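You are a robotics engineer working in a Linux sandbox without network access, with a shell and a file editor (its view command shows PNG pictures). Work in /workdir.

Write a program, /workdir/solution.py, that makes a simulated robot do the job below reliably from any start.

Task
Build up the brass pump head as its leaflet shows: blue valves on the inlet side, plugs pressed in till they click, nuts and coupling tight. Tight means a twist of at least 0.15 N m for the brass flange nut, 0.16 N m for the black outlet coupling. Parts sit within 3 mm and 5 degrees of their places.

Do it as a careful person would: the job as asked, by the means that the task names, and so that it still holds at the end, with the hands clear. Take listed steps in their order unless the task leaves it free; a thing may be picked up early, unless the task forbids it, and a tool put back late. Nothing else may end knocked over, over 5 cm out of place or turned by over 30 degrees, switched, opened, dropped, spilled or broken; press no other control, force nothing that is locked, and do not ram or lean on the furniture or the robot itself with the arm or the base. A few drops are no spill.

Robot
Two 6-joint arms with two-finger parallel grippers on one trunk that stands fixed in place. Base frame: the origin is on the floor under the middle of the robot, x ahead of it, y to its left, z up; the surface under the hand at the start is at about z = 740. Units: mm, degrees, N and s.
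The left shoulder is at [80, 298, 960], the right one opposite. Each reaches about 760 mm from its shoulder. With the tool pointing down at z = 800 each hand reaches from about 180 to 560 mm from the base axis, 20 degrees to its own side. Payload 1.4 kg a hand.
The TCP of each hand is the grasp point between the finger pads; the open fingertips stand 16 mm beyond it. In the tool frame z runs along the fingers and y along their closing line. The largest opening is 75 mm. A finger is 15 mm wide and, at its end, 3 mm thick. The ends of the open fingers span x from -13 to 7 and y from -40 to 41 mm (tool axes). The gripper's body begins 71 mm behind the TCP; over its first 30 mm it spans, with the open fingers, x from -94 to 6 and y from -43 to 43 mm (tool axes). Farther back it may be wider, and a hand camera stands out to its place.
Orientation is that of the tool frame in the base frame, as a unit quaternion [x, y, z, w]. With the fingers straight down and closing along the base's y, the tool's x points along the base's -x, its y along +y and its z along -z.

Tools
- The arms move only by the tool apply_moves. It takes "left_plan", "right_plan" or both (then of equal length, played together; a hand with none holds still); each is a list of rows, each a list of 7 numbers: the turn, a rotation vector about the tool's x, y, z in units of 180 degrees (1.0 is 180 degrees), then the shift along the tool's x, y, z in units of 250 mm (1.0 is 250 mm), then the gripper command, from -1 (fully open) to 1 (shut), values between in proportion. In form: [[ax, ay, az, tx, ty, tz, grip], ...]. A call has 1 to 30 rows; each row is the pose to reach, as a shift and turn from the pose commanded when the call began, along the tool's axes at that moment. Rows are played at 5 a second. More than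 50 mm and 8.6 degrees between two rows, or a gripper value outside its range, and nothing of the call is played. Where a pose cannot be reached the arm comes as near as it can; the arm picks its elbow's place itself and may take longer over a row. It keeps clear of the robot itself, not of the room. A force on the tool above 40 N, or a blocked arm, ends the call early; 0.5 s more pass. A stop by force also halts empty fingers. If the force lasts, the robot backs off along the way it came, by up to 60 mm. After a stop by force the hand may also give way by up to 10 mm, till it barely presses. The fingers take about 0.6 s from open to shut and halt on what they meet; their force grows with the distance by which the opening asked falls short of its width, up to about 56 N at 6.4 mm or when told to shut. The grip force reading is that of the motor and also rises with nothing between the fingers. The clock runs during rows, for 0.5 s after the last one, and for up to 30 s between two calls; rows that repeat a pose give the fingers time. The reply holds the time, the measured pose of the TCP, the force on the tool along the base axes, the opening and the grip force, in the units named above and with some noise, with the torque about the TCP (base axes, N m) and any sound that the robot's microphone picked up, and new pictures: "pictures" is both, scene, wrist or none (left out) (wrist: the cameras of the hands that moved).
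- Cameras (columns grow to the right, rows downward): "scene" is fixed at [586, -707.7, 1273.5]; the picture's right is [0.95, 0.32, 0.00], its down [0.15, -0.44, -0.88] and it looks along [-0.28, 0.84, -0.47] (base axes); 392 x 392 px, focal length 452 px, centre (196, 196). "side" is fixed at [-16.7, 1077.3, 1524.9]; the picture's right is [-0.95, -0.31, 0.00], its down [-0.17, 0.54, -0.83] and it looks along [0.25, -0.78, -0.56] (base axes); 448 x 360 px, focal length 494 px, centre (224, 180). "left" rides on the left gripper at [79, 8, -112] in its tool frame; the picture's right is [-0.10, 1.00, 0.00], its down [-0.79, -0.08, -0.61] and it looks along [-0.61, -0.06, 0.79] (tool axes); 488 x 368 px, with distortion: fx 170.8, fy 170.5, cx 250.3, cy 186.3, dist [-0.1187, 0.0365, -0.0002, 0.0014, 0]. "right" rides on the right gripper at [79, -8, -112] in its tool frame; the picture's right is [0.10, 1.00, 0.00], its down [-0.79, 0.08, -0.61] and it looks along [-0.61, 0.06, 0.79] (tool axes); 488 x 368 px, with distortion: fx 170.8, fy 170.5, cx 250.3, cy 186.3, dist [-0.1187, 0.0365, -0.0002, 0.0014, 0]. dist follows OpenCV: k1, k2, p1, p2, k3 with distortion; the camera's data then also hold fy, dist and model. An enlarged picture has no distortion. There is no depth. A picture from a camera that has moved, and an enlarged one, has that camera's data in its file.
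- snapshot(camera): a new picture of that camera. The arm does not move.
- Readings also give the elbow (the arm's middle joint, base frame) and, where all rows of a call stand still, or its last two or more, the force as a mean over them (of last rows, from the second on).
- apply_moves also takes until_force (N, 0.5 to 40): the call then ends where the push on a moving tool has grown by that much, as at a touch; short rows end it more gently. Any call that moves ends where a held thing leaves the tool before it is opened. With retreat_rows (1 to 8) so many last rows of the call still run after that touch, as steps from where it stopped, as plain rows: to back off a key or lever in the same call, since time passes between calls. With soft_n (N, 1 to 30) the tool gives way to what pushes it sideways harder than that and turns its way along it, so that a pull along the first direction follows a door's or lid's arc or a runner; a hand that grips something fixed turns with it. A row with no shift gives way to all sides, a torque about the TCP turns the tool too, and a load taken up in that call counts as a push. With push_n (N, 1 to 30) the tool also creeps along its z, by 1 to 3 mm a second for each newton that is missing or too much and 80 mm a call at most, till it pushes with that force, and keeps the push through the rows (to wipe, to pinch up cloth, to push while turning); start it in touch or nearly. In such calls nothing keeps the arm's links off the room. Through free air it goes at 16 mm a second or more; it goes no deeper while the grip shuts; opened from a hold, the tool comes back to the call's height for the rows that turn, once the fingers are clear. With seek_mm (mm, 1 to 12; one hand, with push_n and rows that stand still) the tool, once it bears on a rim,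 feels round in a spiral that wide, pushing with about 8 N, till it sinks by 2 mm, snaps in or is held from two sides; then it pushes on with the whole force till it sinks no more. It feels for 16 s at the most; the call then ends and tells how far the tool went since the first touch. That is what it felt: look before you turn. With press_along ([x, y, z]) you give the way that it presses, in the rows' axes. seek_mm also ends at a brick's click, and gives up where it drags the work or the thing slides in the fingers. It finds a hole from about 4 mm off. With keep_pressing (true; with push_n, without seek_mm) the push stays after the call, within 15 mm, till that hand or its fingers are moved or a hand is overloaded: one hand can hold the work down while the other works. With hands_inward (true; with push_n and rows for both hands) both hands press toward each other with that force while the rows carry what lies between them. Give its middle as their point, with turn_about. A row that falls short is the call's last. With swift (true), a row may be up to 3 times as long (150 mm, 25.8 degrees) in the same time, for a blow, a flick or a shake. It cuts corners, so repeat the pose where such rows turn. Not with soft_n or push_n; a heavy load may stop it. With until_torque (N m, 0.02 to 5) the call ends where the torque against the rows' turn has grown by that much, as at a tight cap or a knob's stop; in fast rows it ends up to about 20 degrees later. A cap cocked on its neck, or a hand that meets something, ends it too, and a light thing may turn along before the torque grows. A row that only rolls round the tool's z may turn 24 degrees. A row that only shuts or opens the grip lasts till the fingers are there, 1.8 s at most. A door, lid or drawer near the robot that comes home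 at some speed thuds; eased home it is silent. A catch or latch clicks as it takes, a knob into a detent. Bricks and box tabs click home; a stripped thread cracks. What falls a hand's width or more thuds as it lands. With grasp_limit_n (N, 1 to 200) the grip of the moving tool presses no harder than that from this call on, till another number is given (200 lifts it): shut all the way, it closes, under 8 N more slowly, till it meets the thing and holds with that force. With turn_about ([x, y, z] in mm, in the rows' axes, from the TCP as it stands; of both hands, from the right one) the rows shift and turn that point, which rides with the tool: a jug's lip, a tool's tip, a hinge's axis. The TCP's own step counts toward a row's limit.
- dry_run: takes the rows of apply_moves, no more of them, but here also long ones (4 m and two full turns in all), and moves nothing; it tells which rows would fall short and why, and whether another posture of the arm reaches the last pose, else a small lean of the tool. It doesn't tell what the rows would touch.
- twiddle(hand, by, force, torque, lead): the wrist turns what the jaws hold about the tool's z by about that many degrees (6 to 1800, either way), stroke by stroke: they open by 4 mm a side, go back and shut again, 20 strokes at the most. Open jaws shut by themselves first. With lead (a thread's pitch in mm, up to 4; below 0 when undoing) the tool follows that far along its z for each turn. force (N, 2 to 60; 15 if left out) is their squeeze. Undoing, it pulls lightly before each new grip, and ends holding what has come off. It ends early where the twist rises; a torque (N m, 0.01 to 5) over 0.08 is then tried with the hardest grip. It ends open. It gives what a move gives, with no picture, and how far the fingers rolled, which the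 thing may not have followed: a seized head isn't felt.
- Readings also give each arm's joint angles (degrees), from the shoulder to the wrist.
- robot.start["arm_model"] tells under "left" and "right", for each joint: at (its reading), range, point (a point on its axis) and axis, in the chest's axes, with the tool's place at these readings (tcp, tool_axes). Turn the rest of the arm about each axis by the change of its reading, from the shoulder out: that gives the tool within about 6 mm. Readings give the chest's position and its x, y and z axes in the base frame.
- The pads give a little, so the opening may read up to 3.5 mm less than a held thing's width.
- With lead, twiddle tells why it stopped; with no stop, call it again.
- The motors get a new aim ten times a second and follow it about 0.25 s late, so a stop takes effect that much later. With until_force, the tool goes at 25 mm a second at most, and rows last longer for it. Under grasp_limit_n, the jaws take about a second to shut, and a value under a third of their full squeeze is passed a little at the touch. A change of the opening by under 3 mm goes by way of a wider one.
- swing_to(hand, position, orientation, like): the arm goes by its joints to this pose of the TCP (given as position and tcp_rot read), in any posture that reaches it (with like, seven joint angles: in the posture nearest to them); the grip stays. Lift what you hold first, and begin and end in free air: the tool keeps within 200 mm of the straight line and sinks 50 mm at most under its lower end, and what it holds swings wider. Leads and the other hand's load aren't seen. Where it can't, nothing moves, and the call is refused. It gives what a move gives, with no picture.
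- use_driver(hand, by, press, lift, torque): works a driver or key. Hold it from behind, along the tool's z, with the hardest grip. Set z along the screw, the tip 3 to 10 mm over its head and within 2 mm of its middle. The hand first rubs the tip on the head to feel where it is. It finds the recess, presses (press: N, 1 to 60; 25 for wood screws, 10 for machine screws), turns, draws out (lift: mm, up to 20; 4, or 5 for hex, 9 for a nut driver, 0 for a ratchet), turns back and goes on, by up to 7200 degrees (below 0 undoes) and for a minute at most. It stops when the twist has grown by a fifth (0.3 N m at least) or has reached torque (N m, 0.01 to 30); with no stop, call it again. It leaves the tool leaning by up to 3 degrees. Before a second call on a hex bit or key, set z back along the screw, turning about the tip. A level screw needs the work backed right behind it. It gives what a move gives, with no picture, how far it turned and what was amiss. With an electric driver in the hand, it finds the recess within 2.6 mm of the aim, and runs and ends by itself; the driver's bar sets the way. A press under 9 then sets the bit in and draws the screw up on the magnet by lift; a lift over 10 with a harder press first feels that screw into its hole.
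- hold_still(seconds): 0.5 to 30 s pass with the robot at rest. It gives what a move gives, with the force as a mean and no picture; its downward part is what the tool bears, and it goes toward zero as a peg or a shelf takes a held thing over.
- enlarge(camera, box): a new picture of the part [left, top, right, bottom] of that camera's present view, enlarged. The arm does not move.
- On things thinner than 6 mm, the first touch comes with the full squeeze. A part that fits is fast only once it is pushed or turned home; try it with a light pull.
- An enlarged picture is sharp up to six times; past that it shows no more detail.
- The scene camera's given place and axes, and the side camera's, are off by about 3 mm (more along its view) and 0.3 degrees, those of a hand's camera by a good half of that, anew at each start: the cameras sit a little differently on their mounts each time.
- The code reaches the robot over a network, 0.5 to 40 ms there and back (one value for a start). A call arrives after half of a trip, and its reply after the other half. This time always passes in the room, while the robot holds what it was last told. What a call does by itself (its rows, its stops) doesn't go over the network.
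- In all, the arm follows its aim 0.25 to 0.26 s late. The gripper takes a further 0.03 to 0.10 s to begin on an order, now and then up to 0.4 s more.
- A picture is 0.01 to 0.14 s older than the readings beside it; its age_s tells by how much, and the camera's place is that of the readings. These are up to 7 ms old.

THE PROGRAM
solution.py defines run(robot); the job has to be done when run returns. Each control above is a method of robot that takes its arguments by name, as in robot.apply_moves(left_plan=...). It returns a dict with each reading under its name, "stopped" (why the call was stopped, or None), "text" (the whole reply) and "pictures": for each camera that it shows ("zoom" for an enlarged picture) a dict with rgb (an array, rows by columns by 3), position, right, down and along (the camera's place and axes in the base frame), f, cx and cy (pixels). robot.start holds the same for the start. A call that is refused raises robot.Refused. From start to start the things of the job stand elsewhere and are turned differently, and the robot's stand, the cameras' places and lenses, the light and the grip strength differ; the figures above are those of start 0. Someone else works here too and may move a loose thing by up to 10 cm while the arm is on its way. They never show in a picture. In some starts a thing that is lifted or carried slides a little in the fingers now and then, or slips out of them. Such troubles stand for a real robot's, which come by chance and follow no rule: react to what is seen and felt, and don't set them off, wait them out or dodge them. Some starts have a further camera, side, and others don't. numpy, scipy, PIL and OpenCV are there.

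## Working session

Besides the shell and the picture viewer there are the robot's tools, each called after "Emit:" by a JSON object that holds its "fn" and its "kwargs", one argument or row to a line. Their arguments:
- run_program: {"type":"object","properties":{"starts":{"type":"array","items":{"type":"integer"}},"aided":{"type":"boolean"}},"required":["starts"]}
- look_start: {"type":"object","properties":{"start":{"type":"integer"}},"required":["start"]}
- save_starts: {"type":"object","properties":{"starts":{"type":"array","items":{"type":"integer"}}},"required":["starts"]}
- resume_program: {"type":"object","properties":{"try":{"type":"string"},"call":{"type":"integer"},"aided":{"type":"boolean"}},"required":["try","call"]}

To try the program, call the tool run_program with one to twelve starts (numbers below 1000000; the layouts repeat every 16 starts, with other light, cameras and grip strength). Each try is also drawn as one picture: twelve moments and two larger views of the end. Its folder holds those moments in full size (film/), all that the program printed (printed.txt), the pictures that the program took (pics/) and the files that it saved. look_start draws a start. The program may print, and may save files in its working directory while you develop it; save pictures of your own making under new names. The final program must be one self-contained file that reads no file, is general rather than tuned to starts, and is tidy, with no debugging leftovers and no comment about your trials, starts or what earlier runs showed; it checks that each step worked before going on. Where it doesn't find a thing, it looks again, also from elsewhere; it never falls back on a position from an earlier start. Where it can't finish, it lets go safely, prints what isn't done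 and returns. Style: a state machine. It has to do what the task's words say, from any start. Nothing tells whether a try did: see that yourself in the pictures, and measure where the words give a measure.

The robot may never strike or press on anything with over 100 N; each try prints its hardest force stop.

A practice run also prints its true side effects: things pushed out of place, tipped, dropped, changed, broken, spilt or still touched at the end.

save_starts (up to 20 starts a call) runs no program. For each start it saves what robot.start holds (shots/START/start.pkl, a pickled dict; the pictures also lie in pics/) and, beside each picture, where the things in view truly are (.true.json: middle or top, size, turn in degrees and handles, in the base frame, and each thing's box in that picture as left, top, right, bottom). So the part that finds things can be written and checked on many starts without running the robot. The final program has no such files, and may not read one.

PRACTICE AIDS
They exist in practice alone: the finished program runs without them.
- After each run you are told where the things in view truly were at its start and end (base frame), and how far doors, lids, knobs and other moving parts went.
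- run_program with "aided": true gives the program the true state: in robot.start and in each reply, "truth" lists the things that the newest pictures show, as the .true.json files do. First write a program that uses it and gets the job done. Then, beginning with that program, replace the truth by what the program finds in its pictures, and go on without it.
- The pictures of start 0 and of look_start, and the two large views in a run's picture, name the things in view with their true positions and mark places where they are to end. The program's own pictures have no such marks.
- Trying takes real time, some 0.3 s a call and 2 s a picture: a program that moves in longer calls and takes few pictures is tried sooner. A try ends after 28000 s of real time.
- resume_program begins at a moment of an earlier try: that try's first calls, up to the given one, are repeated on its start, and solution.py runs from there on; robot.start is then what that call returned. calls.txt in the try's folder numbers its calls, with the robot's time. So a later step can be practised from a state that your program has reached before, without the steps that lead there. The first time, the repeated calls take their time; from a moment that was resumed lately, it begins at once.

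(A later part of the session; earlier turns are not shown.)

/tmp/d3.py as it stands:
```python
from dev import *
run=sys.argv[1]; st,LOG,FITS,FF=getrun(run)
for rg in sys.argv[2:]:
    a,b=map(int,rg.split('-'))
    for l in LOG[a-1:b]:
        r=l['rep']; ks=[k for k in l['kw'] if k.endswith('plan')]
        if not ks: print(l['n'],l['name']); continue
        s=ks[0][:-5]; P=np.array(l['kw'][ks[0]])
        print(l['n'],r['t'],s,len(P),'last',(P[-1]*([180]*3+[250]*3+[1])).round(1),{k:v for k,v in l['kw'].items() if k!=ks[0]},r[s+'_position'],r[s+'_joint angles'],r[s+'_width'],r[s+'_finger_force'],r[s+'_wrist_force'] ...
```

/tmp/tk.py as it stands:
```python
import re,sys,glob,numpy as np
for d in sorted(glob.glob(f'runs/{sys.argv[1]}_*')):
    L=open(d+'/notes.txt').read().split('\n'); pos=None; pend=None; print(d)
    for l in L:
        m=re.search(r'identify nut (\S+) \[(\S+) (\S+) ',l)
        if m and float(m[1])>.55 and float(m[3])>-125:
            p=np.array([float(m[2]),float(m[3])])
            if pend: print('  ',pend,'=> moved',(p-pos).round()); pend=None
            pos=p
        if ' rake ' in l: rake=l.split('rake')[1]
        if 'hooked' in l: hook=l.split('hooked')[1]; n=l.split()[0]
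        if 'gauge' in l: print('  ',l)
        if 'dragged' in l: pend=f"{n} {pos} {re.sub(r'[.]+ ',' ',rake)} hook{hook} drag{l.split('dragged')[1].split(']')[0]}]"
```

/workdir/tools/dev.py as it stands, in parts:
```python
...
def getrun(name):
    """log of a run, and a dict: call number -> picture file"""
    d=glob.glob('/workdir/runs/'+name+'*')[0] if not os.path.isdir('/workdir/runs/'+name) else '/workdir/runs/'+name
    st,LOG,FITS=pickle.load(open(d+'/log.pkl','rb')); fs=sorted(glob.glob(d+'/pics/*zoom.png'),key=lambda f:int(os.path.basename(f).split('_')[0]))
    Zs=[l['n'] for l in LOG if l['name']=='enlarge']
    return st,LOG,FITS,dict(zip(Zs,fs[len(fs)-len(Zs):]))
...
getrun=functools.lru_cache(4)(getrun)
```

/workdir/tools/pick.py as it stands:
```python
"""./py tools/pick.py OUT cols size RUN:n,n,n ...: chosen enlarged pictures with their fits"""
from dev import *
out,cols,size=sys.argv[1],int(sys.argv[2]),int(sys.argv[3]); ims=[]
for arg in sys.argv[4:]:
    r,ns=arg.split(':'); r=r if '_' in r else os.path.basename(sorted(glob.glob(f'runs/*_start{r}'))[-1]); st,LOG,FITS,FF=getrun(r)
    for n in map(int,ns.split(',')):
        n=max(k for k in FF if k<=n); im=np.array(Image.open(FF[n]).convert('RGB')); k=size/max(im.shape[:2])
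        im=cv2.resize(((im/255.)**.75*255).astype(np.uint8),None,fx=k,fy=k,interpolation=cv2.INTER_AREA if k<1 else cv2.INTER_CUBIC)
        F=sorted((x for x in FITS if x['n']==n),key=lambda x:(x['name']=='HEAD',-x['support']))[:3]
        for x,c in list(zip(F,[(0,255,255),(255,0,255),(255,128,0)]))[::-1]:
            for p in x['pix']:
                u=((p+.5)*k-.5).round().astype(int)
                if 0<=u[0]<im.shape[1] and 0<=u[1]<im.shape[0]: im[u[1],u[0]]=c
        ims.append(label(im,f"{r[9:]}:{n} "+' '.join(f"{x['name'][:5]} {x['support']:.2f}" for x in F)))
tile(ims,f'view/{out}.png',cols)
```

Emit:
{"fn": "run_program", "kwargs": {
  "starts": [152,136,56,24,8,72,120,168]
}}

```text
start 152: the program ran to its end; ended at 168 s after 118 calls; force stops 0; side effects: ph nut2 is still touched; picture: runs/029_start152/film.png
truly, at the start (base frame, mm): blue check valve middle [315.0, -8.0, 755.0], turned 14.0 degrees; blue check valve middle [316.0, 265.0, 755.0], turned -114.0 degrees; blue check valve middle [356.0, -47.0, 755.0], turned 11.0 degrees; black valve cover middle [426.0, -44.0, 756.0], turned -45.0 degrees; red check valve middle [545.0, 351.0, 755.0], turned -156.0 degrees; red check valve middle [486.0, 368.0, 755.0], turned 133.0 degrees; red check valve middle [520.0, 298.0, 755.0], turned -172.0 degrees; black valve cover middle [470.0, 1.0, 756.0], turned -45.0 degrees; large jetter middle [612.0, -115.0, 753.0], turned 167.0 degrees; valve plug middle [386.0, 227.0, 750.0], turned 11.0 degrees; valve plug middle [351.0, 354.0, 750.0], turned -72.0 degrees; valve plug middle [412.0, 343.0, 750.0], turned -145.0 degrees; brass flange nut middle [660.0, -215.0, 747.0], turned 41.0 degrees; brass flange nut middle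 [503.0, -154.0, 747.0], turned 20.0 degrees; valve plug middle [377.0, 88.0, 750.0], turned -105.0 degrees; valve plug middle [266.0, 167.0, 750.0], turned -139.0 degrees
truly, at the end (base frame, mm): blue check valve middle [315.0, -8.0, 755.0], turned 14.0 degrees; blue check valve middle [316.0, 265.0, 755.0], turned -114.0 degrees; blue check valve middle [356.0, -47.0, 755.0], turned 11.0 degrees; black valve cover middle [426.0, -44.0, 756.0], turned -45.0 degrees; red check valve middle [545.0, 351.0, 755.0], turned -156.0 degrees; red check valve middle [486.0, 368.0, 755.0], turned 133.0 degrees; red check valve middle [520.0, 298.0, 755.0], turned -172.0 degrees; black valve cover middle [470.0, 1.0, 756.0], turned -45.0 degrees; valve plug middle [386.0, 227.0, 750.0], turned 11.0 degrees; valve plug middle [351.0, 354.0, 750.0], turned -72.0 degrees; valve plug middle [412.0, 343.0, 750.0], turned -145.0 degrees; brass flange nut middle [660.0, -215.0, 747.0], turned 41.0 degrees; brass flange nut middle [503.0, -154.0, 747.0], turned 20.0 degrees; valve plug middle [377.0, 88.0, 750.0], turned -105.0 degrees; valve plug middle [266.0, 167.0, 750.0], turned -139.0 degrees; valve plug middle [357.0, 157.0, 750.0], turned -47.0 degrees
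got it
calls 118 sim 168 real 348 cpu 77

start 136: the program ran to its end; ended at 246 s after 172 calls; force stops 0; side effects: ph nut2 is still touched; picture: runs/029_start136/film.png
truly, at the start (base frame, mm): blue check valve middle [315.0, -8.0, 755.0], turned 14.0 degrees; blue check valve middle [316.0, 265.0, 755.0], turned -114.0 degrees; blue check valve middle [356.0, -47.0, 755.0], turned 11.0 degrees; black valve cover middle [426.0, -44.0, 756.0], turned -45.0 degrees; red check valve middle [545.0, 351.0, 755.0], turned -156.0 degrees; red check valve middle [486.0, 368.0, 755.0], turned 133.0 degrees; red check valve middle [520.0, 298.0, 755.0], turned -172.0 degrees; black valve cover middle [470.0, 1.0, 756.0], turned -45.0 degrees; large jetter middle [612.0, -115.0, 753.0], turned 167.0 degrees; valve plug middle [386.0, 227.0, 750.0], turned 11.0 degrees; valve plug middle [351.0, 354.0, 750.0], turned -72.0 degrees; valve plug middle [412.0, 343.0, 750.0], turned -145.0 degrees; brass flange nut middle [660.0, -215.0, 747.0], turned 41.0 degrees; brass flange nut middle [503.0, -154.0, 747.0], turned 20.0 degrees; valve plug middle [377.0, 88.0, 750.0], turned -105.0 degrees; valve plug middle [266.0, 167.0, 750.0], turned -139.0 degrees
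truly, at the end (base frame, mm): blue check valve middle [315.0, -8.0, 755.0], turned 14.0 degrees; blue check valve middle [316.0, 265.0, 755.0], turned -114.0 degrees; blue check valve middle [356.0, -47.0, 755.0], turned 11.0 degrees; black valve cover middle [421.0, -48.0, 756.0], turned -53.0 degrees; red check valve middle [545.0, 351.0, 755.0], turned -156.0 degrees; red check valve middle [486.0, 368.0, 755.0], turned 133.0 degrees; red check valve middle [520.0, 298.0, 755.0], turned -172.0 degrees; black valve cover middle [458.0, -9.0, 756.0], turned -69.0 degrees; large jetter middle [591.0, -125.0, 748.0], turned 120.0 degrees; valve plug middle [386.0, 227.0, 750.0], turned 11.0 degrees; valve plug middle [351.0, 354.0, 750.0], turned -72.0 degrees; valve plug middle [412.0, 343.0, 750.0], turned -145.0 degrees; brass flange nut middle [660.0, -215.0, 747.0], turned 41.0 degrees; brass flange nut middle [503.0, -154.0, 747.0], turned 20.0 degrees; valve plug middle [377.0, 88.0, 750.0], turned -105.0 degrees; valve plug middle [266.0, 167.0, 750.0], turned -139.0 degrees
got it
calls 172 sim 246 real 488 cpu 105

start 56: the program ran to its end; ended at 313 s after 208 calls; force stops 0; side effects: ph nut2 is still touched; picture: runs/029_start56/film.png
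truly, at the start (base frame, mm): blue check valve middle [315.0, -8.0, 755.0], turned 14.0 degrees; blue check valve middle [316.0, 265.0, 755.0], turned -114.0 degrees; blue check valve middle [356.0, -47.0, 755.0], turned 11.0 degrees; black valve cover middle [426.0, -44.0, 756.0], turned -45.0 degrees; red check valve middle [545.0, 351.0, 755.0], turned -156.0 degrees; red check valve middle [486.0, 368.0, 755.0], turned 133.0 degrees; red check valve middle [520.0, 298.0, 755.0], turned -172.0 degrees; black valve cover middle [470.0, 1.0, 756.0], turned -45.0 degrees; large jetter middle [612.0, -115.0, 753.0], turned 167.0 degrees; valve plug middle [386.0, 227.0, 750.0], turned 11.0 degrees; valve plug middle [351.0, 354.0, 750.0], turned -72.0 degrees; valve plug middle [412.0, 343.0, 750.0], turned -145.0 degrees; brass flange nut middle [660.0, -215.0, 747.0], turned 41.0 degrees; brass flange nut middle [503.0, -154.0, 747.0], turned 20.0 degrees; valve plug middle [377.0, 88.0, 750.0], turned -105.0 degrees; valve plug middle [266.0, 167.0, 750.0], turned -139.0 degrees
truly, at the end (base frame, mm): blue check valve middle [315.0, -8.0, 755.0], turned 14.0 degrees; blue check valve middle [316.0, 265.0, 755.0], turned -114.0 degrees; blue check valve middle [356.0, -47.0, 755.0], turned 11.0 degrees; black valve cover middle [426.0, -44.0, 756.0], turned -45.0 degrees; red check valve middle [545.0, 351.0, 755.0], turned -156.0 degrees; red check valve middle [486.0, 368.0, 755.0], turned 133.0 degrees; red check valve middle [520.0, 298.0, 755.0], turned -172.0 degrees; black valve cover middle [470.0, 1.0, 756.0], turned -45.0 degrees; large jetter middle [612.0, -116.0, 753.0], turned 167.0 degrees; valve plug middle [386.0, 227.0, 750.0], turned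 11.0 degrees; valve plug middle [351.0, 354.0, 750.0], turned -72.0 degrees; valve plug middle [412.0, 343.0, 750.0], turned -145.0 degrees; brass flange nut middle [660.0, -215.0, 747.0], turned 41.0 degrees; brass flange nut middle [503.0, -154.0, 747.0], turned 20.0 degrees; valve plug middle [377.0, 88.0, 750.0], turned -105.0 degrees; valve plug middle [266.0, 167.0, 750.0], turned -139.0 degrees
GRASP: the fingers didn't close on the nut
SEARCH: the right arm was stopped: stopped in row 10 (right hand): the arm was blocked; the commanded pose is now the measured one
got it
calls 208 sim 313 real 585 cpu 133

start 24: the program ran to its end; ended at 171 s after 122 calls; force stops 0; side effects: ph nut2 is still touched; picture: runs/029_start24/film.png
truly, at the start (base frame, mm): blue check valve middle [315.0, -8.0, 755.0], turned 14.0 degrees; blue check valve middle [316.0, 265.0, 755.0], turned -114.0 degrees; blue check valve middle [356.0, -47.0, 755.0], turned 11.0 degrees; black valve cover middle [426.0, -44.0, 756.0], turned -45.0 degrees; red check valve middle [545.0, 351.0, 755.0], turned -156.0 degrees; red check valve middle [486.0, 368.0, 755.0], turned 133.0 degrees; red check valve middle [520.0, 298.0, 755.0], turned -172.0 degrees; black valve cover middle [470.0, 1.0, 756.0], turned -45.0 degrees; large jetter middle [612.0, -115.0, 753.0], turned 167.0 degrees; valve plug middle [386.0, 227.0, 750.0], turned 11.0 degrees; valve plug middle [351.0, 354.0, 750.0], turned -72.0 degrees; valve plug middle [412.0, 343.0, 750.0], turned -145.0 degrees; brass flange nut middle [660.0, -215.0, 747.0], turned 41.0 degrees; brass flange nut middle [503.0, -154.0, 747.0], turned 20.0 degrees; valve plug middle [377.0, 88.0, 750.0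], turned -105.0 degrees; valve plug middle [266.0, 167.0, 750.0], turned -139.0 degrees
truly, at the end (base frame, mm): blue check valve middle [315.0, -8.0, 755.0], turned 14.0 degrees; blue check valve middle [316.0, 265.0, 755.0], turned -114.0 degrees; blue check valve middle [356.0, -47.0, 755.0], turned 11.0 degrees; black valve cover middle [426.0, -44.0, 756.0], turned -45.0 degrees; red check valve middle [545.0, 351.0, 755.0], turned -156.0 degrees; red check valve middle [486.0, 368.0, 755.0], turned 133.0 degrees; red check valve middle [520.0, 298.0, 755.0], turned -172.0 degrees; black valve cover middle [470.0, 1.0, 756.0], turned -45.0 degrees; large jetter middle [614.0, -121.0, 753.0], turned 167.0 degrees; valve plug middle [386.0, 227.0, 750.0], turned 11.0 degrees; valve plug middle [351.0, 354.0, 750.0], turned -72.0 degrees; valve plug middle [412.0, 343.0, 750.0], turned -145.0 degrees; brass flange nut middle [660.0, -215.0, 747.0], turned 41.0 degrees; brass flange nut middle [503.0, -154.0, 747.0], turned 20.0 degrees; valve plug middle [377.0, 88.0, 750.0], turned -105.0 degrees; valve plug middle [266.0, 167.0, 750.0], turned -139.0 degrees
got it
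calls 122 sim 171 real 351 cpu 76

start 8: the program ran to its end; ended at 274 s after 169 calls; force stops 0; side effects: ph nut2 is still touched; picture: runs/029_start8/film.png
truly, at the start (base frame, mm): blue check valve middle [315.0, -8.0, 755.0], turned 14.0 degrees; blue check valve middle [316.0, 265.0, 755.0], turned -114.0 degrees; blue check valve middle [356.0, -47.0, 755.0], turned 11.0 degrees; black valve cover middle [426.0, -44.0, 756.0], turned -45.0 degrees; red check valve middle [545.0, 351.0, 755.0], turned -156.0 degrees; red check valve middle [486.0, 368.0, 755.0], turned 133.0 degrees; red check valve middle [520.0, 298.0, 755.0], turned -172.0 degrees; black valve cover middle [470.0, 1.0, 756.0], turned -45.0 degrees; large jetter middle [612.0, -115.0, 753.0], turned 167.0 degrees; valve plug middle [386.0, 227.0, 750.0], turned 11.0 degrees; valve plug middle [351.0, 354.0, 750.0], turned -72.0 degrees; valve plug middle [412.0, 343.0, 750.0], turned -145.0 degrees; brass flange nut middle [660.0, -215.0, 747.0], turned 41.0 degrees; brass flange nut middle [503.0, -154.0, 747.0], turned 20.0 degrees; valve plug middle [377.0, 88.0, 750.0], turned -105.0 degrees; valve plug middle [266.0, 167.0, 750.0], turned -139.0 degrees
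truly, at the end (base frame, mm): blue check valve middle [315.0, -8.0, 755.0], turned 14.0 degrees; blue check valve middle [316.0, 265.0, 755.0], turned -114.0 degrees; blue check valve middle [356.0, -47.0, 755.0], turned 11.0 degrees; black valve cover middle [426.0, -44.0, 756.0], turned -45.0 degrees; red check valve middle [545.0, 351.0, 755.0], turned -156.0 degrees; red check valve middle [486.0, 368.0, 755.0], turned 133.0 degrees; red check valve middle [520.0, 298.0, 755.0], turned -172.0 degrees; black valve cover middle [470.0, 1.0, 756.0], turned -45.0 degrees; large jetter middle [612.0, -119.0, 753.0], turned 167.0 degrees; valve plug middle [386.0, 227.0, 750.0], turned 11.0 degrees; valve plug middle [351.0, 354.0, 750.0], turned -72.0 degrees; valve plug middle [412.0, 343.0, 750.0], turned -145.0 degrees; brass flange nut middle [660.0, -215.0, 747.0], turned 41.0 degrees; brass flange nut middle [503.0, -154.0, 747.0], turned 20.0 degrees; valve plug middle [377.0, 88.0, 750.0], turned -105.0 degrees; valve plug middle [266.0, 167.0, 750.0], turned -139.0 degrees
got it
calls 169 sim 274 real 558 cpu 133

start 72: the program ran to its end; ended at 261 s after 175 calls; force stops 0; side effects: ph nut2 is still touched; ph nut2 does not stay where it was left; picture: runs/029_start72/film.png
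truly, at the start (base frame, mm): blue check valve middle [315.0, -8.0, 755.0], turned 14.0 degrees; blue check valve middle [316.0, 265.0, 755.0], turned -114.0 degrees; blue check valve middle [356.0, -47.0, 755.0], turned 11.0 degrees; black valve cover middle [426.0, -44.0, 756.0], turned -45.0 degrees; red check valve middle [545.0, 351.0, 755.0], turned -156.0 degrees; red check valve middle [486.0, 368.0, 755.0], turned 133.0 degrees; red check valve middle [520.0, 298.0, 755.0], turned -172.0 degrees; black valve cover middle [470.0, 1.0, 756.0], turned -45.0 degrees; large jetter middle [612.0, -115.0, 753.0], turned 167.0 degrees; valve plug middle [386.0, 227.0, 750.0], turned 11.0 degrees; valve plug middle [351.0, 354.0, 750.0], turned -72.0 degrees; valve plug middle [412.0, 343.0, 750.0], turned -145.0 degrees; brass flange nut middle [660.0, -215.0, 747.0], turned 41.0 degrees; brass flange nut middle [503.0, -154.0, 747.0], turned 20.0 degrees; valve plug middle [377.0, 88.0, 750.0], turned -105.0 degrees; valve plug middle [266.0, 167.0, 750.0], turned -139.0 degrees
truly, at the end (base frame, mm): blue check valve middle [315.0, -8.0, 755.0], turned 14.0 degrees; blue check valve middle [316.0, 265.0, 755.0], turned -114.0 degrees; blue check valve middle [356.0, -47.0, 755.0], turned 11.0 degrees; black valve cover middle [426.0, -44.0, 756.0], turned -45.0 degrees; red check valve middle [545.0, 351.0, 755.0], turned -156.0 degrees; red check valve middle [486.0, 368.0, 755.0], turned 133.0 degrees; red check valve middle [520.0, 298.0, 755.0], turned -172.0 degrees; black valve cover middle [464.0, -3.0, 756.0], turned -56.0 degrees; large jetter middle [596.0, -140.0, 753.0], turned 174.0 degrees; valve plug middle [386.0, 227.0, 750.0], turned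 11.0 degrees; valve plug middle [351.0, 354.0, 750.0], turned -72.0 degrees; valve plug middle [412.0, 343.0, 750.0], turned -145.0 degrees; brass flange nut middle [660.0, -215.0, 747.0], turned 41.0 degrees; brass flange nut middle [503.0, -154.0, 747.0], turned 20.0 degrees; valve plug middle [377.0, 88.0, 750.0], turned -105.0 degrees; valve plug middle [266.0, 167.0, 750.0], turned -139.0 degrees
got it
calls 175 sim 261 real 505 cpu 109

start 120: the program ran to its end; ended at 267 s after 164 calls; force stops 0; side effects: ph nut2 is still touched; picture: runs/029_start120/film.png
truly, at the start (base frame, mm): blue check valve middle [315.0, -8.0, 755.0], turned 14.0 degrees; blue check valve middle [316.0, 265.0, 755.0], turned -114.0 degrees; blue check valve middle [356.0, -47.0, 755.0], turned 11.0 degrees; black valve cover middle [426.0, -44.0, 756.0], turned -45.0 degrees; red check valve middle [545.0, 351.0, 755.0], turned -156.0 degrees; red check valve middle [486.0, 368.0, 755.0], turned 133.0 degrees; red check valve middle [520.0, 298.0, 755.0], turned -172.0 degrees; black valve cover middle [470.0, 1.0, 756.0], turned -45.0 degrees; large jetter middle [612.0, -115.0, 753.0], turned 167.0 degrees; valve plug middle [386.0, 227.0, 750.0], turned 11.0 degrees; valve plug middle [351.0, 354.0, 750.0], turned -72.0 degrees; valve plug middle [412.0, 343.0, 750.0], turned -145.0 degrees; brass flange nut middle [660.0, -215.0, 747.0], turned 41.0 degrees; brass flange nut middle [503.0, -154.0, 747.0], turned 20.0 degrees; valve plug middle [377.0, 88.0, 750.0], turned -105.0 degrees; valve plug middle [266.0, 167.0, 750.0], turned -139.0 degrees
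truly, at the end (base frame, mm): blue check valve middle [315.0, -8.0, 755.0], turned 14.0 degrees; blue check valve middle [316.0, 265.0, 755.0], turned -114.0 degrees; blue check valve middle [356.0, -47.0, 755.0], turned 11.0 degrees; black valve cover middle [426.0, -44.0, 756.0], turned -45.0 degrees; red check valve middle [545.0, 351.0, 755.0], turned -156.0 degrees; red check valve middle [486.0, 368.0, 755.0], turned 133.0 degrees; red check valve middle [520.0, 298.0, 755.0], turned -172.0 degrees; black valve cover middle [470.0, 1.0, 756.0], turned -45.0 degrees; large jetter middle [612.0, -115.0, 753.0], turned 167.0 degrees; valve plug middle [386.0, 227.0, 750.0], turned 11.0 degrees; valve plug middle [351.0, 354.0, 750.0], turned -72.0 degrees; valve plug middle [412.0, 343.0, 750.0], turned -145.0 degrees; brass flange nut middle [660.0, -215.0, 747.0], turned 41.0 degrees; brass flange nut middle [503.0, -154.0, 747.0], turned 20.0 degrees; valve plug middle [377.0, 88.0, 750.0], turned -105.0 degrees; valve plug middle [266.0, 167.0, 750.0], turned -139.0 degrees
got it
calls 164 sim 267 real 550 cpu 130

start 168: the program ran to its end; ended at 407 s after 262 calls; force stops 0; side effects: ph nut2 is still touched; picture: runs/029_start168/film.png
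truly, at the start (base frame, mm): blue check valve middle [315.0, -8.0, 755.0], turned 14.0 degrees; blue check valve middle [316.0, 265.0, 755.0], turned -114.0 degrees; blue check valve middle [356.0, -47.0, 755.0], turned 11.0 degrees; black valve cover middle [426.0, -44.0, 756.0], turned -45.0 degrees; red check valve middle [545.0, 351.0, 755.0], turned -156.0 degrees; red check valve middle [486.0, 368.0, 755.0], turned 133.0 degrees; red check valve middle [520.0, 298.0, 755.0], turned -172.0 degrees; black valve cover middle [470.0, 1.0, 756.0], turned -45.0 degrees; large jetter middle [612.0, -115.0, 753.0], turned 167.0 degrees; valve plug middle [386.0, 227.0, 750.0], turned 11.0 degrees; valve plug middle [351.0, 354.0, 750.0], turned -72.0 degrees; valve plug middle [412.0, 343.0, 750.0], turned -145.0 degrees; brass flange nut middle [660.0, -215.0, 747.0], turned 41.0 degrees; brass flange nut middle [503.0, -154.0, 747.0], turned 20.0 degrees; valve plug middle [377.0, 88.0, 750.0], turned -105.0 degrees; valve plug middle [266.0, 167.0, 750.0], turned -139.0 degrees
truly, at the end (base frame, mm): blue check valve middle [315.0, -8.0, 755.0], turned 14.0 degrees; blue check valve middle [316.0, 265.0, 755.0], turned -114.0 degrees; blue check valve middle [356.0, -47.0, 755.0], turned 11.0 degrees; black valve cover middle [426.0, -44.0, 756.0], turned -45.0 degrees; red check valve middle [545.0, 351.0, 755.0], turned -156.0 degrees; red check valve middle [486.0, 368.0, 755.0], turned 133.0 degrees; red check valve middle [520.0, 298.0, 755.0], turned -172.0 degrees; black valve cover middle [463.0, -1.0, 756.0], turned -51.0 degrees; large jetter middle [598.0, -124.0, 748.0], turned 122.0 degrees; valve plug middle [386.0, 227.0, 750.0], turned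 11.0 degrees; valve plug middle [351.0, 354.0, 750.0], turned -72.0 degrees; valve plug middle [412.0, 343.0, 750.0], turned -145.0 degrees; brass flange nut middle [660.0, -215.0, 747.0], turned 41.0 degrees; brass flange nut middle [503.0, -154.0, 747.0], turned 20.0 degrees; valve plug middle [377.0, 88.0, 750.0], turned -105.0 degrees; valve plug middle [266.0, 167.0, 750.0], turned -139.0 degrees
CARRY: the left arm was stopped: stopped in row 2 (left hand): the held thing left the tool; the commanded pose is now the measured one
got it
calls 262 sim 407 real 729 cpu 157
```

```bash
cd /workdir && python3 /tmp/tk.py 029 | cut -c1-170; grep -v "identify\|trim\|plan None" runs/029_start56/notes.txt | cut -c1-170 | sed -n '8,75p'
```

```text
runs/029_start120
   [65 78s]   gauge 0.70 [5.11 5.97 -0.31]
   [65 78s]   gauged [5.22 4.69 0.04]
   [72 [729.9 -27.6]  9.83 [18 90 38 -13 -31 -78.] 72.00 [-23.16 -9.42 0.] hook [0.1 -0.13 -1.68] drag [-18.03 -6.69 -3.98] => moved [-18.  -6.]
   [84 115s]   gauge 0.74 [4.7 2.99 0.02]
   [84 115s]   gauged [4.22 3.19 0.02]
   [89 127s]   gauge 0.76 [1.24 -0.23 0.53]
   [89 127s]   gauged [1.08 -0.35 0.04]
   [97 [715.8 -32. ]  -3.55 [20 84 40 -2 -23 -63.] 64.00 [-69.43 -28.37 0.] hook [-0.54 0.01 -0.77] drag [-58.05 -22.28 -5.26] => moved [-54. -21.]
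   [109 157s]   gauge 0.17 [-2.23 -1.24 -0.19]
   [117 175s]   gauge 0.72 [-6.44 -3.38 -0.82]
   [117 175s]   gauged [-6.04 -2.76 -0.04]
   [124 [664.2 -49.7]  -17.72 [20 71 59 2 4 51.] 52.00 [-39.66 -30.44 0.] hook [-0.88 -0.47 1.41] drag [-30.08 -18.15 -2.32] => moved [-35. -22.]
   [136 219s]   gauge 0.72 [1.62 2.09 -0.3]
   [136 219s]   gauged [1.59 2. -0.01]
   [143 [630.4 -69.8]  -3.37 [18 63 76 -6 -2 47.] 52.00 [-69.55 -28.06 0.] hook [0.86 0.51 -0.82] drag [-54.09 -19.78 -2.81] => moved [-59. -21.]
runs/029_start136
   [65 79s]   gauge 0.76 [2.43 2.48 -4.5]
   [65 79s]   gauged [4.44 2.52 -0.01]
   [72 [724.7 -19.6]  3.74 [18 87 40 -6 -31 -82.] 68.00 [-23.03 -9.72 0.] hook [0.09 -1.51 -4.23] drag [-15.49 -8.03 -5.23] => moved [-20.  -9.]
   [84 116s]   gauge 0.71 [4.26 4.76 0.26]
   [84 116s]   gauged [3.48 4.87 0.03]
   [91 [707.1 -23.7]  -11.32 [18 83 40 0 -3 54.] 60.00 [-45.01 -59.99 0.] hook [-1.49 0.42 -0.37] drag [-40.46 -44.12 -6.07] => moved [-38. -48.]
   [105 147s]   gauge 0.04 [-0.62 1.21 0.01]
   [114 164s]   gauge 0.72 [-7.22 -0.43 -0.63]
   [114 164s]   gauged [-6.9 -0.05 -0.04]
   [120 171s]   gauge 0.72 [2.43 -3.37 -3.14]
   [120 171s]   gauged [2.86 -3.26 -0.16]
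   [129 [682.8 -61.9]  -24.76 [17 71 64 -7 3 66.] 56.00 [-70.06 -26.78 0.] hook [-1. 1.13 -3.04] drag [-60.01 -18.03 -8.24] => moved [-73. -28.]
runs/029_start152
   [64 76s]   gauge 0.79 [4.09 3.16 -2.12]
   [64 76s]   gauged [4.67 3.6 0.]
   [71 [722.5 -26.9]  3.90 [18 87 40 -7 -31 -82.] 68.00 [-15.25 -19.81 0.] hook [-0.41 0.26 -3.9] drag [-12.23 -9.57 -5.11] => moved [-15. -10.]
   [83 111s]   gauge 0.77 [5.16 3.16 -0.2]
   [83 111s]   gauged [4.89 2.67 0.03]
   [90 [711.8 -35.7]  -5.98 [21 83 40 3 -16 -61.] 60.00 [-69.5 -28.18 0.] hook [-1.8 -2.07 -3.79] drag [-57.59 -25.14 -5.91] => moved [-55. -25.]
   [102 147s]   gauge 0.75 [1.59 4.06 -0.7]
   [102 147s]   gauged [1.82 3.95 0.01]
   [107 154s]   gauge 0.78 [5.87 -1.18 -0.07]
   [107 154s]   gauged [5.62 -1.05 0.01]
runs/029_start168
   [65 78s]   gauge 0.71 [1.9 6.78 -1.5]
   [65 78s]   gauged [3.01 4.92 0.07]
   [74 [730.2 -21.5]  9.17 [21 87 35 -1 -16 -59.] 64.00 [-59.45 -45.73 0.] hook [0.09 -0.11 3.69] drag [-57.63 -36.66 -17.15] => moved [-3. -2.]
   [86 117s]   gauge 0.74 [3.75 4.1 0.72]
   [86 117s]   gauged [3.43 3.48 0.06]
   [94 [730.2 -20.4]  9.73 [18 89 40 -13 -31 -79.] 72.00 [-23.07 -9.62 0.] hook [-1.32 -0.49 -3.05] drag [-19.6 -6.49 -5.07] => moved [-17.  -7.]
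   [106 153s]   gauge 0.69 [4.96 2.02 0.27]
   [106 153s]   gauged [4.13 2.59 0.04]
   [114 [716.7 -24.8]  -4.89 [18 85 42 -7 -3 63.] 64.00 [-46.11 -19.33 0.] hook [0.62 -1. -0.28] drag [-37.73 -13.05 -4.29] => moved [-32. -15.]
   [127 191s]   gauge 0.70 [1.85 1.81 -0.31]
   [127 191s]   gauged [1.64 2.02 0.]
   [134 [686.3 -38. ]  -20.59 [19 74 63 -12 3 66.] 60.00 [-59.34 -45.86 0.] hook [-0.18 -0.29 -1.34] drag [-51.47 -33.11 -3.96] => moved [-56. -35.]
   [152 238s]   gauge 0.72 [-4.43 -0.98 -0.98]
   [152 238s]   gauged [-4.17 -0.92 -0.06]
   [158 [630.7 -71.9]  -17.49 [17 62 79 -9 -3 54.] 52.00 [-15.47 -19.64 0.] hook [-0.31 0.56 -0.68] drag [-8.43 -6.62 -2.9] => moved [-11.  -9.]
runs/029_start24
   [67 84s]   gauge 0.79 [3.4 5.62 -0.44]
   [67 84s]   gauged [3.48 4.72 0.03]
   [76 [726.1 -28.4]  5.74 [18 88 38 -6 -30 -81.] 68.00 [-23.15 -9.44 0.] hook [-0.83 0.1 -3.4] drag [-17.31 -5.93 -6.42] => moved [-19.  -6.]
   [88 123s]   gauge 0.78 [4.58 1.98 -0.28]
   [88 123s]   gauged [4.36 2.33 0.]
   [95 [710.3 -32.9]  -5.63 [18 84 39 0 -3 63.] 60.00 [-69.37 -28.5 0.] hook [-2.23 0.49 -2.05] drag [-61.66 -18.66 -5.67] => moved [-57. -22.]
   [111 158s]   gauge 0.78 [3.76 1.52 0.9]
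   [111 158s]   gauged [3.57 1.25 0.07]
runs/029_start56
   [65 79s]   gauge 0.77 [1.97 4.05 -3.2]
   [65 79s]   gauged [3.61 3.33 0.02]
   [72 [718.5 -23.6]  3.52 [18 86 41 -7 -31 -82.] 68.00 [-15.13 -19.9 0.] hook [-2.03 -1.34 -5.36] drag [-13.67 -10.07 -6.24] => moved [-15. -11.]
   [84 114s]   gauge 0.77 [3.54 2.26 -0.23]
   [84 114s]   gauged [3.46 1.62 0.02]
   [92 [707.  -33.3]  -12.87 [21 82 42 2 -16 -61.] 60.00 [-59.58 -45.56 0.] hook [-0.22 -1.36 -3.48] drag [-49.76 -34.62 -7.57] => moved [-47. -35.]
   [104 151s]   gauge 0.72 [2.16 3.63 0.07]
   [104 151s]   gauged [1.91 3.48 0.02]
   [111 [661.3 -65. ]  -15.08 [16 70 61 1 -3 54.] 52.00 [-15.61 -19.52 0.] hook [-1.52 0.3 -1.68] drag [-10.73 -4.54 -6.02] => moved [-8. -7.]
   [123 181s]   gauge 0.34 [-14.28 -16.12 -6.84]
   [141 203s]   gauge 0.71 [-11.21 -8.28 -10.06]
   [141 203s]   gauged [-10.56 -8. -0.29]
   [148 218s]   gauge 0.41 [-11.12 -18.29 -0.58]
   [163 [668.6 -71.1]  -19.84 [18 70 62 -0 3 51.] 52.00 [-49.76 -4.89 0.] hook [-1.75 0.12 -1.94] drag [-35.53 -6.48 -3.41] => moved [-48.  -6.]
runs/029_start72
   [65 78s]   gauge 0.75 [-0.6 5.39 -2.52]
   [65 78s]   gauged [1.35 4.34 0.07]
   [72 [729.7 -23.8]  6.50 [21 88 34 -0 -16 -59.] 64.00 [-59.57 -45.57 0.] hook [0.6 0.51 3.35] drag [-56.97 -35.81 -17.29] => moved [-2. -1.]
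   [84 114s]   gauge 0.79 [3.76 2.99 0.37]
   [84 114s]   gauged [3.52 2.4 0.05]
   [92 [730.6 -22.7]  7.53 [18 88 37 -6 -30 -81.] 68.00 [-23.1 -9.55 0.] hook [-0. -0.44 -2.87] drag [-15.86 -6.24 -5.18] => moved [-18.  -6.]
   [104 149s]   gauge 0.75 [4.38 1.86 0.49]
   [104 149s]   gauged [3.68 2.07 0.02]
   [111 [715.9 -26.3]  -5.81 [18 86 34 4 -3 55.] 60.00 [-45.5 -59.62 0.] hook [-0.5 0.94 0.7] drag [-44.06 -39.22 -5.92] => moved [-39. -40.]
   [125 184s]   gauge 0.74 [1.74 1.08 -0.26]
   [125 184s]   gauged [1.59 1.27 0.]
   [132 [678.  -64.8]  -24.93 [18 70 66 -7 4 59.] 56.00 [-70.09 -26.68 0.] hook [-1.6 1.2 -2.16] drag [-59.4 -17.16 -6.69] => moved [-53. -18.]
runs/029_start8
   [67 83s]   gauge 0.64 [4.33 4.82 -1.24]
   [67 83s]   gauged [4.98 4.48 0.01]
   [74 [729.  -31.3]  9.02 [18 89 40 -15 -31 -78.] 72.00 [-23.2 -9.32 0.] hook [-1.05 -0.83 -1.44] drag [-19.02 -7.6 -3.48] => moved [-21.  -6.]
   [86 118s]   gauge 0.69 [6.45 2.16 1.1]
   [86 118s]   gauged [5.21 2.45 0.05]
   [90 129s]   gauge 0.73 [-0.74 1.76 0.6]
   [90 129s]   gauged [-0.71 1.24 0.06]
   [98 [712.  -34.5]  -1.56 [20 83 43 -4 -23 -63.] 64.00 [-69.46 -28.28 0.] hook [2.39 0.54 6.88] drag [-57.99 -25.59 -5.] => moved [-55. -22.]
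   [110 158s]   gauge 0.08 [-0.54 0.9 -0.2]
   [118 175s]   gauge 0.69 [-6.79 -5.99 -1.32]
   [118 175s]   gauged [-6.14 -5.3 -0.08]
   [126 [659.4 -55.1]  -13.63 [20 70 61 2 3 51.] 52.00 [-39.82 -30.24 0.] hook [0.28 0.03 -0.87] drag [-27.76 -17.74 -3.11] => moved [-32. -20.]
   [138 220s]   gauge 0.65 [1.85 1.49 -0.26]
   [138 220s]   gauged [1.75 1.45 -0.01]
   [144 [627.2 -74.7]  -3.50 [18 63 76 -6 -3 46.] 52.00 [-69.68 -27.76 0.] hook [-0.06 1.21 -2.02] drag [-54.31 -19.88 -4.01] => moved [-57. -21.]
[65 79s]   sight 0.77 189 [1. -0.65 2.93]
[65 79s]   gauged [3.61 3.33 0.02]
[68 79s]   rake 3.52 [18. 86. 41. -7. -31. -82.] 68.00 [-15.13 -19.9 0.]
[68 79s] DRAG
[72 94s]   hooked [-2.03 -1.34 -5.36]
[74 97s]   dragged [-13.67 -10.07 -6.24] [-15.13 -19.9 0.] [-0.71 1.11 2.32 5.88 0.05 1.02] [9.4 4.6 -0.8]
[76 99s] SEARCH
[81 103s] CHOOSE nut (27.0, 76.0)
[81 103s]   rake -14.16 [21. 80. 45. 1. -16. -61.] 60.00 [-59.56 -45.58 0.]
[81 103s] APPROACH
[84 114s]   gauge 0.77 [3.54 2.26 -0.23]
[84 114s]   gauged [3.46 1.62 0.02]
[87 114s]   rake -12.87 [21. 82. 42. 2. -16. -61.] 60.00 [-59.58 -45.56 0.]
[87 114s] DRAG
[92 130s]   hooked [-0.22 -1.36 -3.48]
[94 133s]   dragged [-49.76 -34.62 -7.57] [-59.58 -45.56 0.] [-0.5 0.64 2.61 4.85 0.13 0.35] [7.9 4.1 0.5]
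[96 134s] SEARCH
[101 138s] CHOOSE nut (27.0, 76.0)
[101 138s]   rake -15.97 [17. 68. 65. -1. 2. 58.] 52.00 [-20.19 -14.75 0.]
[101 138s] APPROACH
[104 151s]   gauge 0.72 [2.16 3.63 0.07]
[104 151s]   gauged [1.91 3.48 0.02]
[107 151s]   rake -15.08 [16. 70. 61. 1. -3. 54.] 52.00 [-15.61 -19.52 0.]
[107 151s] DRAG
[111 167s]   hooked [-1.52 0.3 -1.68]
[113 170s]   dragged [-10.73 -4.54 -6.02] [-15.61 -19.52 0.] [-0.74 0.64 2.4 5.16 0.86 -1.5] [8. 4.2 1.3]
[115 172s] SEARCH
[117 174s]   sight 0.77 903 [0.41 0.25 1.43]
[120 174s] CHOOSE nut (27.0, 76.0)
[120 174s]   plan right 13.21 [12. 78. 41. 23. -36. -35.] lean 54
[120 174s] APPROACH
[123 181s]   gauge 0.34 [-14.28 -16.12 -6.84]
[126 181s]   plan right 14.50 [13. 81. 35. 25. -36. -34.] lean 54
[126 181s] GRASP
[128 188s]   down [5.55 1.58 8.84]
[129 189s] MISHAP the fingers didn't close on the nut
[129 189s] RECOVER
[130 190s] SEARCH
[131 193s]    >> apply_moves stops so far: 1 | stopped in row 10 (right hand): the arm was blocked; the commanded pose is now the measured one
[132 194s]    >> swing_to stops so far: 1
[132 194s] MISHAP the right arm was stopped: stopped in row 10 (right hand): the arm was blocked; the commanded pose is now the measured one
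[132 194s] RECOVER
[133 195s]    >> apply_moves stops so far: 1
[133 195s] SEARCH
[134 197s]    >> apply_moves stops so far: 1
[138 197s] CHOOSE nut (27.0, 76.0)
[138 197s]   plan right 18.09 [12. 78. 41. 22. -36. -34.] lean 54
[138 197s] APPROACH
[139 201s]    >> apply_moves stops so far: 1
[140 203s]    >> apply_moves stops so far: 1
[141 203s]   gauge 0.71 [-11.21 -8.28 -10.06]
[141 203s]   sight 0.71 174 [-0.11 -0.6 9.93]
[141 203s]   gauged [-10.56 -8. -0.29]
[144 203s]   rake -12.95 [17. 69. 68. -10. -4. 63.] 56.00 [-46.45 -18.51 0.]
[144 203s] APPROACH
[145 213s]    >> apply_moves stops so far: 1
[146 214s]    >> apply_moves stops so far: 1
[147 218s]    >> apply_moves stops so far: 1
[148 218s]   gauge 0.41 [-11.12 -18.29 -0.58]
[152 218s]   plan right 8.13 [23. 71. 56. 9. 17. 14.] lean 50
[152 218s] APPROACH
[153 225s]    >> apply_moves stops so far: 1
[154 228s]    >> apply_moves stops so far: 1
[158 228s]   rake -19.84 [18. 70. 62. -0. 3. 51.] 52.00 [-49.76 -4.89 0.]
[158 228s] DRAG
[159 239s]    >> apply_moves stops so far: 1
[160 242s]    >> apply_moves stops so far: 1
[161 244s]    >> apply_moves stops so far: 1
```

```bash
cd /workdir && ./py tools/pick.py g 6 300 029_start120:109,110 029_start136:105,106 029_start8:110,111 029_start56:123,124,126,141,148,149; for r in 120:109 136:105 8:110; do grep -A7 -B2 "^\[${r#*:} .*gauge " runs/029_start${r%:*}/notes.txt | cut -c1-150; done; ./py /tmp/d3.py 029_start56 121-122 127-134 | cut -c1-260
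```

```text
[106 152s]   plan right 14.20 [15. 81. 37. 22. -33. -30.] lean 54
[106 152s] APPROACH
[109 157s]   gauge 0.17 [-2.23 -1.24 -0.19]
[111 157s]   identify plug 0.51 [715.5 -129.2 756.1] tilt 95 heading -128
[112 157s]   identify nut 0.57 [627.2 -94.7 746.7] tilt 0 heading -36
[114 157s]   identify nut 0.81 [670.6 -46.8 747.1] tilt 0 heading -1
[114 157s]   plan None
[114 157s]   plan None
[114 157s]   rake -9.28 [17. 72. 63. -7. -3. 70.] 56.00 [-23.09 -9.58 0.]
[114 157s] APPROACH
[102 138s]   plan right 13.43 [12. 80. 39. 21. -34. -31.] lean 54
[102 138s] APPROACH
[105 147s]   gauge 0.04 [-0.62 1.21 0.01]
[107 147s]   identify plug 0.51 [709.8 -129.9 755.7] tilt 102 heading -133
[108 147s]   identify jetter 0.51 [662. -94.8 753.1] tilt 0 heading 0
[110 147s]   identify nut 0.80 [678.1 -67.7 747.] tilt 0 heading -3
[110 147s]   plan None
[110 147s]   plan None
[110 147s]   rake -23.40 [17. 70. 65. -7. 3. 58.] 56.00 [-70.21 -26.38 0.]
[110 147s] APPROACH
[107 153s]   plan right 14.58 [15. 80. 37. 23. -34. -32.] lean 54
[107 153s] APPROACH
[110 158s]   gauge 0.08 [-0.54 0.9 -0.2]
[112 158s]   identify plug 0.52 [710.4 -135.6 755.6] tilt 94 heading -132
[113 158s]   identify nut 0.55 [627.1 -95.6 746.9] tilt 0 heading 11
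[115 158s]   identify nut 0.72 [665.4 -49.7 747.2] tilt 0 heading 1
[115 158s]   plan None
[115 158s]   plan None
[115 158s]   rake -23.21 [18. 71. 63. -7. -4. 62.] 56.00 [-45.7 -59.47 0.]
[115 158s] APPROACH
121 178.4 right 1 last [-0.2  0.   0.5 -0.9 -2.3  2.6  0.1] {'grasp_limit_n': 200} [509.8, -148.6, 963.7] [18.8, 20.6, 0.0, 89.0, 33.1, 89.8, -2.7] 31.5 0.1 [4.5, 1.9, 0.2] None
122 180.7 right 9 last [-30.6 -13.6 -26.9 -22.8   7.1 245.1   0.1] {} [665.8, -85.0, 804.3] [12.7, 73.3, 0.0, 38.8, 28.0, 54.1, -34.8] 31.5 0.1 [-2.6, 0.7, 2.9] None
127 185.1 right 4 last [0.7 2.1 3.  3.7 0.3 3.8 0.1] {} [670.7, -82.7, 802.9] [12.7, 76.5, 0.0, 32.8, 30.6, 54.0, -33.9] 31.5 0.0 [-3.7, -1.2, 2.6] None
128 187.9 right 11 last [ 0.9 -1.4 -1.2 28.  -6.  30.2  0.1] {} [671.3, -82.7, 756.5] [12.7, 81.7, 0.0, 32.7, 25.7, 54.2, -33.6] 31.5 0.0 [-1.4, -0.5, 2.6] None
129 188.6 right 1 last [-0.1 -0.4 -0.4 -8.9 -0.6 -4.9  1. ] {'grasp_limit_n': 200} [671.8, -82.2, 756.8] [12.7, 82.0, 0.0, 32.1, 26.0, 54.2, -33.6] 0.0 44.5 [0.0, 0.4, 0.9] None
130 190.1 right 5 last [  0.9  -1.9  -1.9 -55.2  -4.  -35.6   1. ] {} [680.2, -80.2, 801.9] [12.8, 79.2, 0.0, 28.5, 30.1, 54.2, -33.6] 0.0 44.7 [10.3, 1.9, -3.0] None
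131 193.2 right 10 last [  28.1   17.5   27.8  -34.2  121.4 -205.2   -1. ] {} [493.8, -149.6, 940.6] [19.3, 21.4, 0.0, 91.3, 34.4, 89.9, -2.4] 74.7 0.1 [-5.7, -2.6, -2.4] stopped in row 10 (right hand): the arm was blocked; the commanded pose is now the measur
132 swing_to
133 195.4 right 5 last [  0.    0.3   0.  -12.5  -0.9 -33.   -1. ] {} [487.7, -152.9, 961.7] [19.2, 20.5, 0.0, 87.3, 40.7, 89.9, -2.4] 74.7 0.1 [0.7, -0.7, -3.8] None
134 196.8 right 4 last [-1.  -2.8 -0.5 -9.4  6.5 35.7 -1. ] {} [509.0, -142.2, 959.7] [19.4, 22.2, 0.0, 87.0, 35.0, 89.5, -2.4] 74.7 0.0 [-2.9, -1.2, 0.9] None
```

View /workdir/view/g.png

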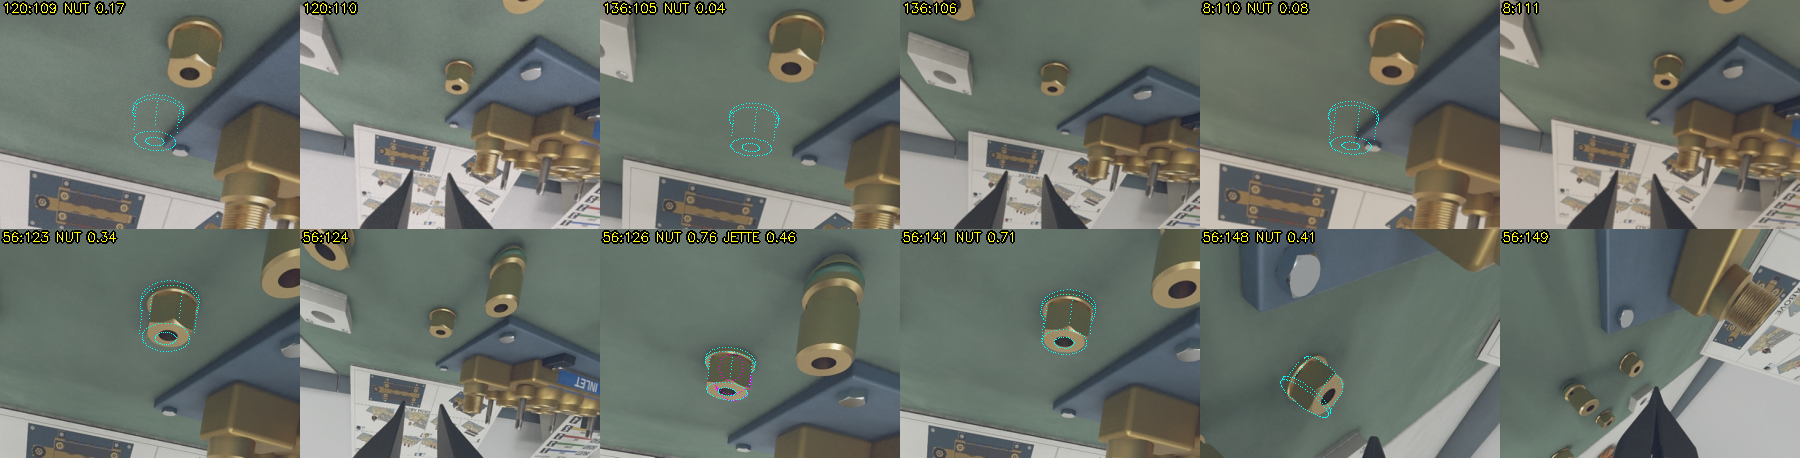

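```bash
cd /workdir && cat > /tmp/tc.py <<'EOF'
from dev import *
for r,a,b in (('029_start120',107,116),('029_start56',122,127),('029_start56',139,149)):
    st,LOG,FITS,F=getrun(r); T={int(l.split()[0]):l.split()[1] for l in open(f'runs/{r}/calls.txt') if l[0].isdigit()}
    for l in LOG[a-1:b]:
        if l['name']=='enlarge':
            p=l['rep']['pictures']['zoom']; print(l['n'],T[l['n']],p['position'],p['along'],p['age_s'],l['cam'][0],l['cam'][1][:,2])
        else: print(l['n'],T[l['n']],l['rep']['right_position'],l['rep']['right_joint angles'],len(l['kw'].get('right_plan',[])))
EOF
./py /tmp/tc.py
```

```text
107 154.8 [520.5, -119.8, 956.6] [21.7, 26.5, 0.0, 81.6, 36.0, 90.9, -1.0] 1
108 157.2 [666.5, -56.7, 798.8] [15.7, 75.7, 0.0, 35.6, 26.5, 57.6, -30.1] 9
109 157.2 [ 603.6 -177.3  808.6] [ 0.47  0.88 -0.01] 0.04 [ 598.2  -177.06  815.94] [0.46 0.88 0.04]
110 157.5 [ 606.6 -176.6  811.2] [ 0.47  0.88 -0.  ] 0.029 [ 601.25 -176.37  818.76] [0.46 0.89 0.05]
111 157.6 [ 606.4 -176.7  810.9] [ 0.47  0.89 -0.01] 0.036 [ 601.05 -176.48  818.43] [0.46 0.89 0.05]
112 159.1 [ 604.4 -177.2  808.1] [ 0.47  0.88 -0.01] 0.055 [ 599.12 -176.96  815.53] [0.46 0.89 0.05]
113 160.3 [ 604.4 -177.4  807.9] [ 0.47  0.88 -0.01] 0.032 [ 599.12 -177.17  815.31] [0.46 0.89 0.05]
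114 161.6 [ 604.3 -177.5  807.7] [ 0.47  0.88 -0.01] 0.029 [ 599.03 -177.27  815.1 ] [0.46 0.89 0.05]
115 171.2 [669.5, -55.7, 798.6] [15.7, 77.0, 0.0, 33.2, 27.2, 57.5, -30.3] 1
116 175.2 [661.7, -72.5, 760.8] [16.0, 65.9, 0.0, 73.6, -10.7, 85.8, 69.7] 17
122 180.7 [665.8, -85.0, 804.3] [12.7, 73.3, 0.0, 38.8, 28.0, 54.1, -34.8] 9
123 180.7 [ 606.3 -208.7  812.6] [ 0.43  0.9  -0.01] 0.042 [ 595.04 -199.35  816.76] [0.44 0.9  0.04]
124 181.0 [ 608.2 -208.6  813.2] [ 0.43  0.9  -0.01] 0.045 [ 597.06 -199.24  817.53] [0.43 0.9  0.05]
125 181.1 [ 608.2 -208.6  813.1] [ 0.43  0.9  -0.01] 0.042 [ 597.06 -199.25  817.43] [0.43 0.9  0.05]
126 182.4 [ 606.4 -209.   810.4] [ 0.43  0.9  -0.01] 0.044 [ 595.25 -199.66  814.54] [0.43 0.9  0.04]
127 185.1 [670.7, -82.7, 802.9] [12.7, 76.5, 0.0, 32.8, 30.6, 54.0, -33.9] 4
139 201.0 [509.3, -142.5, 959.6] [19.4, 22.3, 0.0, 87.0, 34.9, 89.5, -2.4] 1
140 203.3 [666.0, -85.4, 803.5] [12.6, 73.3, 0.0, 39.2, 27.5, 54.1, -34.3] 9
141 203.3 [ 605.4 -208.8  811.2] [ 0.44  0.9  -0.01] 0.044 [ 594.21 -199.35  815.26] [0.44 0.9  0.04]
142 203.6 [ 607.8 -208.5  812.9] [ 0.44  0.9  -0.  ] 0.041 [ 596.4  -199.61  825.21] [0.44 0.9  0.06]
143 203.7 [ 607.6 -208.6  812.6] [ 0.44  0.9  -0.01] 0.041 [ 596.2  -199.71  824.8 ] [0.44 0.9  0.06]
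144 204.8 [ 605.8 -209.1  810.2] [ 0.44  0.9  -0.01] 0.026 [ 594.42 -200.21  822.03] [0.44 0.9  0.06]
145 213.1 [667.0, -85.3, 801.5] [12.6, 74.1, 0.0, 38.0, 27.8, 54.0, -34.4] 1
146 214.3 [667.7, -85.8, 801.6] [12.5, 74.4, 0.0, 37.4, 28.1, 54.0, -34.4] 1
147 218.2 [659.6, -83.6, 773.4] [15.1, 62.9, 0.0, 76.1, -11.2, 85.1, 61.6] 17
148 218.2 [529.  -61.3 810.4] [ 0.95 -0.2  -0.24] 0.04 [522.16 -63.31 823.29] [ 0.96 -0.19 -0.2 ]
149 218.6 [529.2 -61.2 810.5] [ 0.95 -0.2  -0.24] 0.041 [522.37 -63.22 823.41] [ 0.96 -0.19 -0.19]
```

```bash
cd /workdir && ./py tools/pick.py g 6 300 029_start120:109,110,111,112,113,114; cat > /tmp/tc2.py <<'EOF'
from dev import *
st,LOG,FITS,F=getrun('029_start120')
for n in range(109,115):
    p=LOG[n-1]['rep']['pictures']['zoom']; print(n,np.array(LOG[n-1]['kw']['box']),p['f'],p['cx'],p['cy'],Image.open(F[n]).size)
EOF
./py /tmp/tc2.py; grep -B8 "^\[106 .*APPROACH" runs/029_start120/notes.txt
```

```text
109 [203.97  33.21 315.21 151.35] 479.7 216.0 471.4 (488, 372)
110 [120.53   0.   417.07 216.16] 255.5 213.8 315.8 (488, 372)
111 [ 25.84   0.   216.82 117.38] 393.8 567.3 505.7 (488, 372)
112 [206.71   0.   355.45 136.25] 408.6 164.4 494.1 (488, 372)
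113 [295.03   0.   488.   147.9 ] 380.4 -92.1 459.2 (488, 372)
114 [211.31  34.59 315.99 146.17] 506.1 201.3 492.2 (488, 372)
[96 142s]   trim [-0.19 -0.15 -0.] [-0.14 0.83 -0.54 1.25 -0.8 -0.42]
[97 143s]   hooked [-0.54 0.01 -0.77]
[99 146s]   dragged [-58.05 -22.28 -5.26] [-69.43 -28.37 0.] [-0.15 0.54 2.83 4.7 0.03 0.96] [8.1 4.2 -0.1]
[101 148s] SEARCH
[105 152s]   identify coupling 0.50 [749.9 -129.3 756.1] tilt 85 heading -51
[106 152s]   identify nut 0.78 [661.9 -52.8 746.9] tilt 0 heading -1
[106 152s] CHOOSE nut (27.0, 76.0)
[106 152s]   plan right 14.20 [15. 81. 37. 22. -33. -30.] lean 54
[106 152s] APPROACH
```

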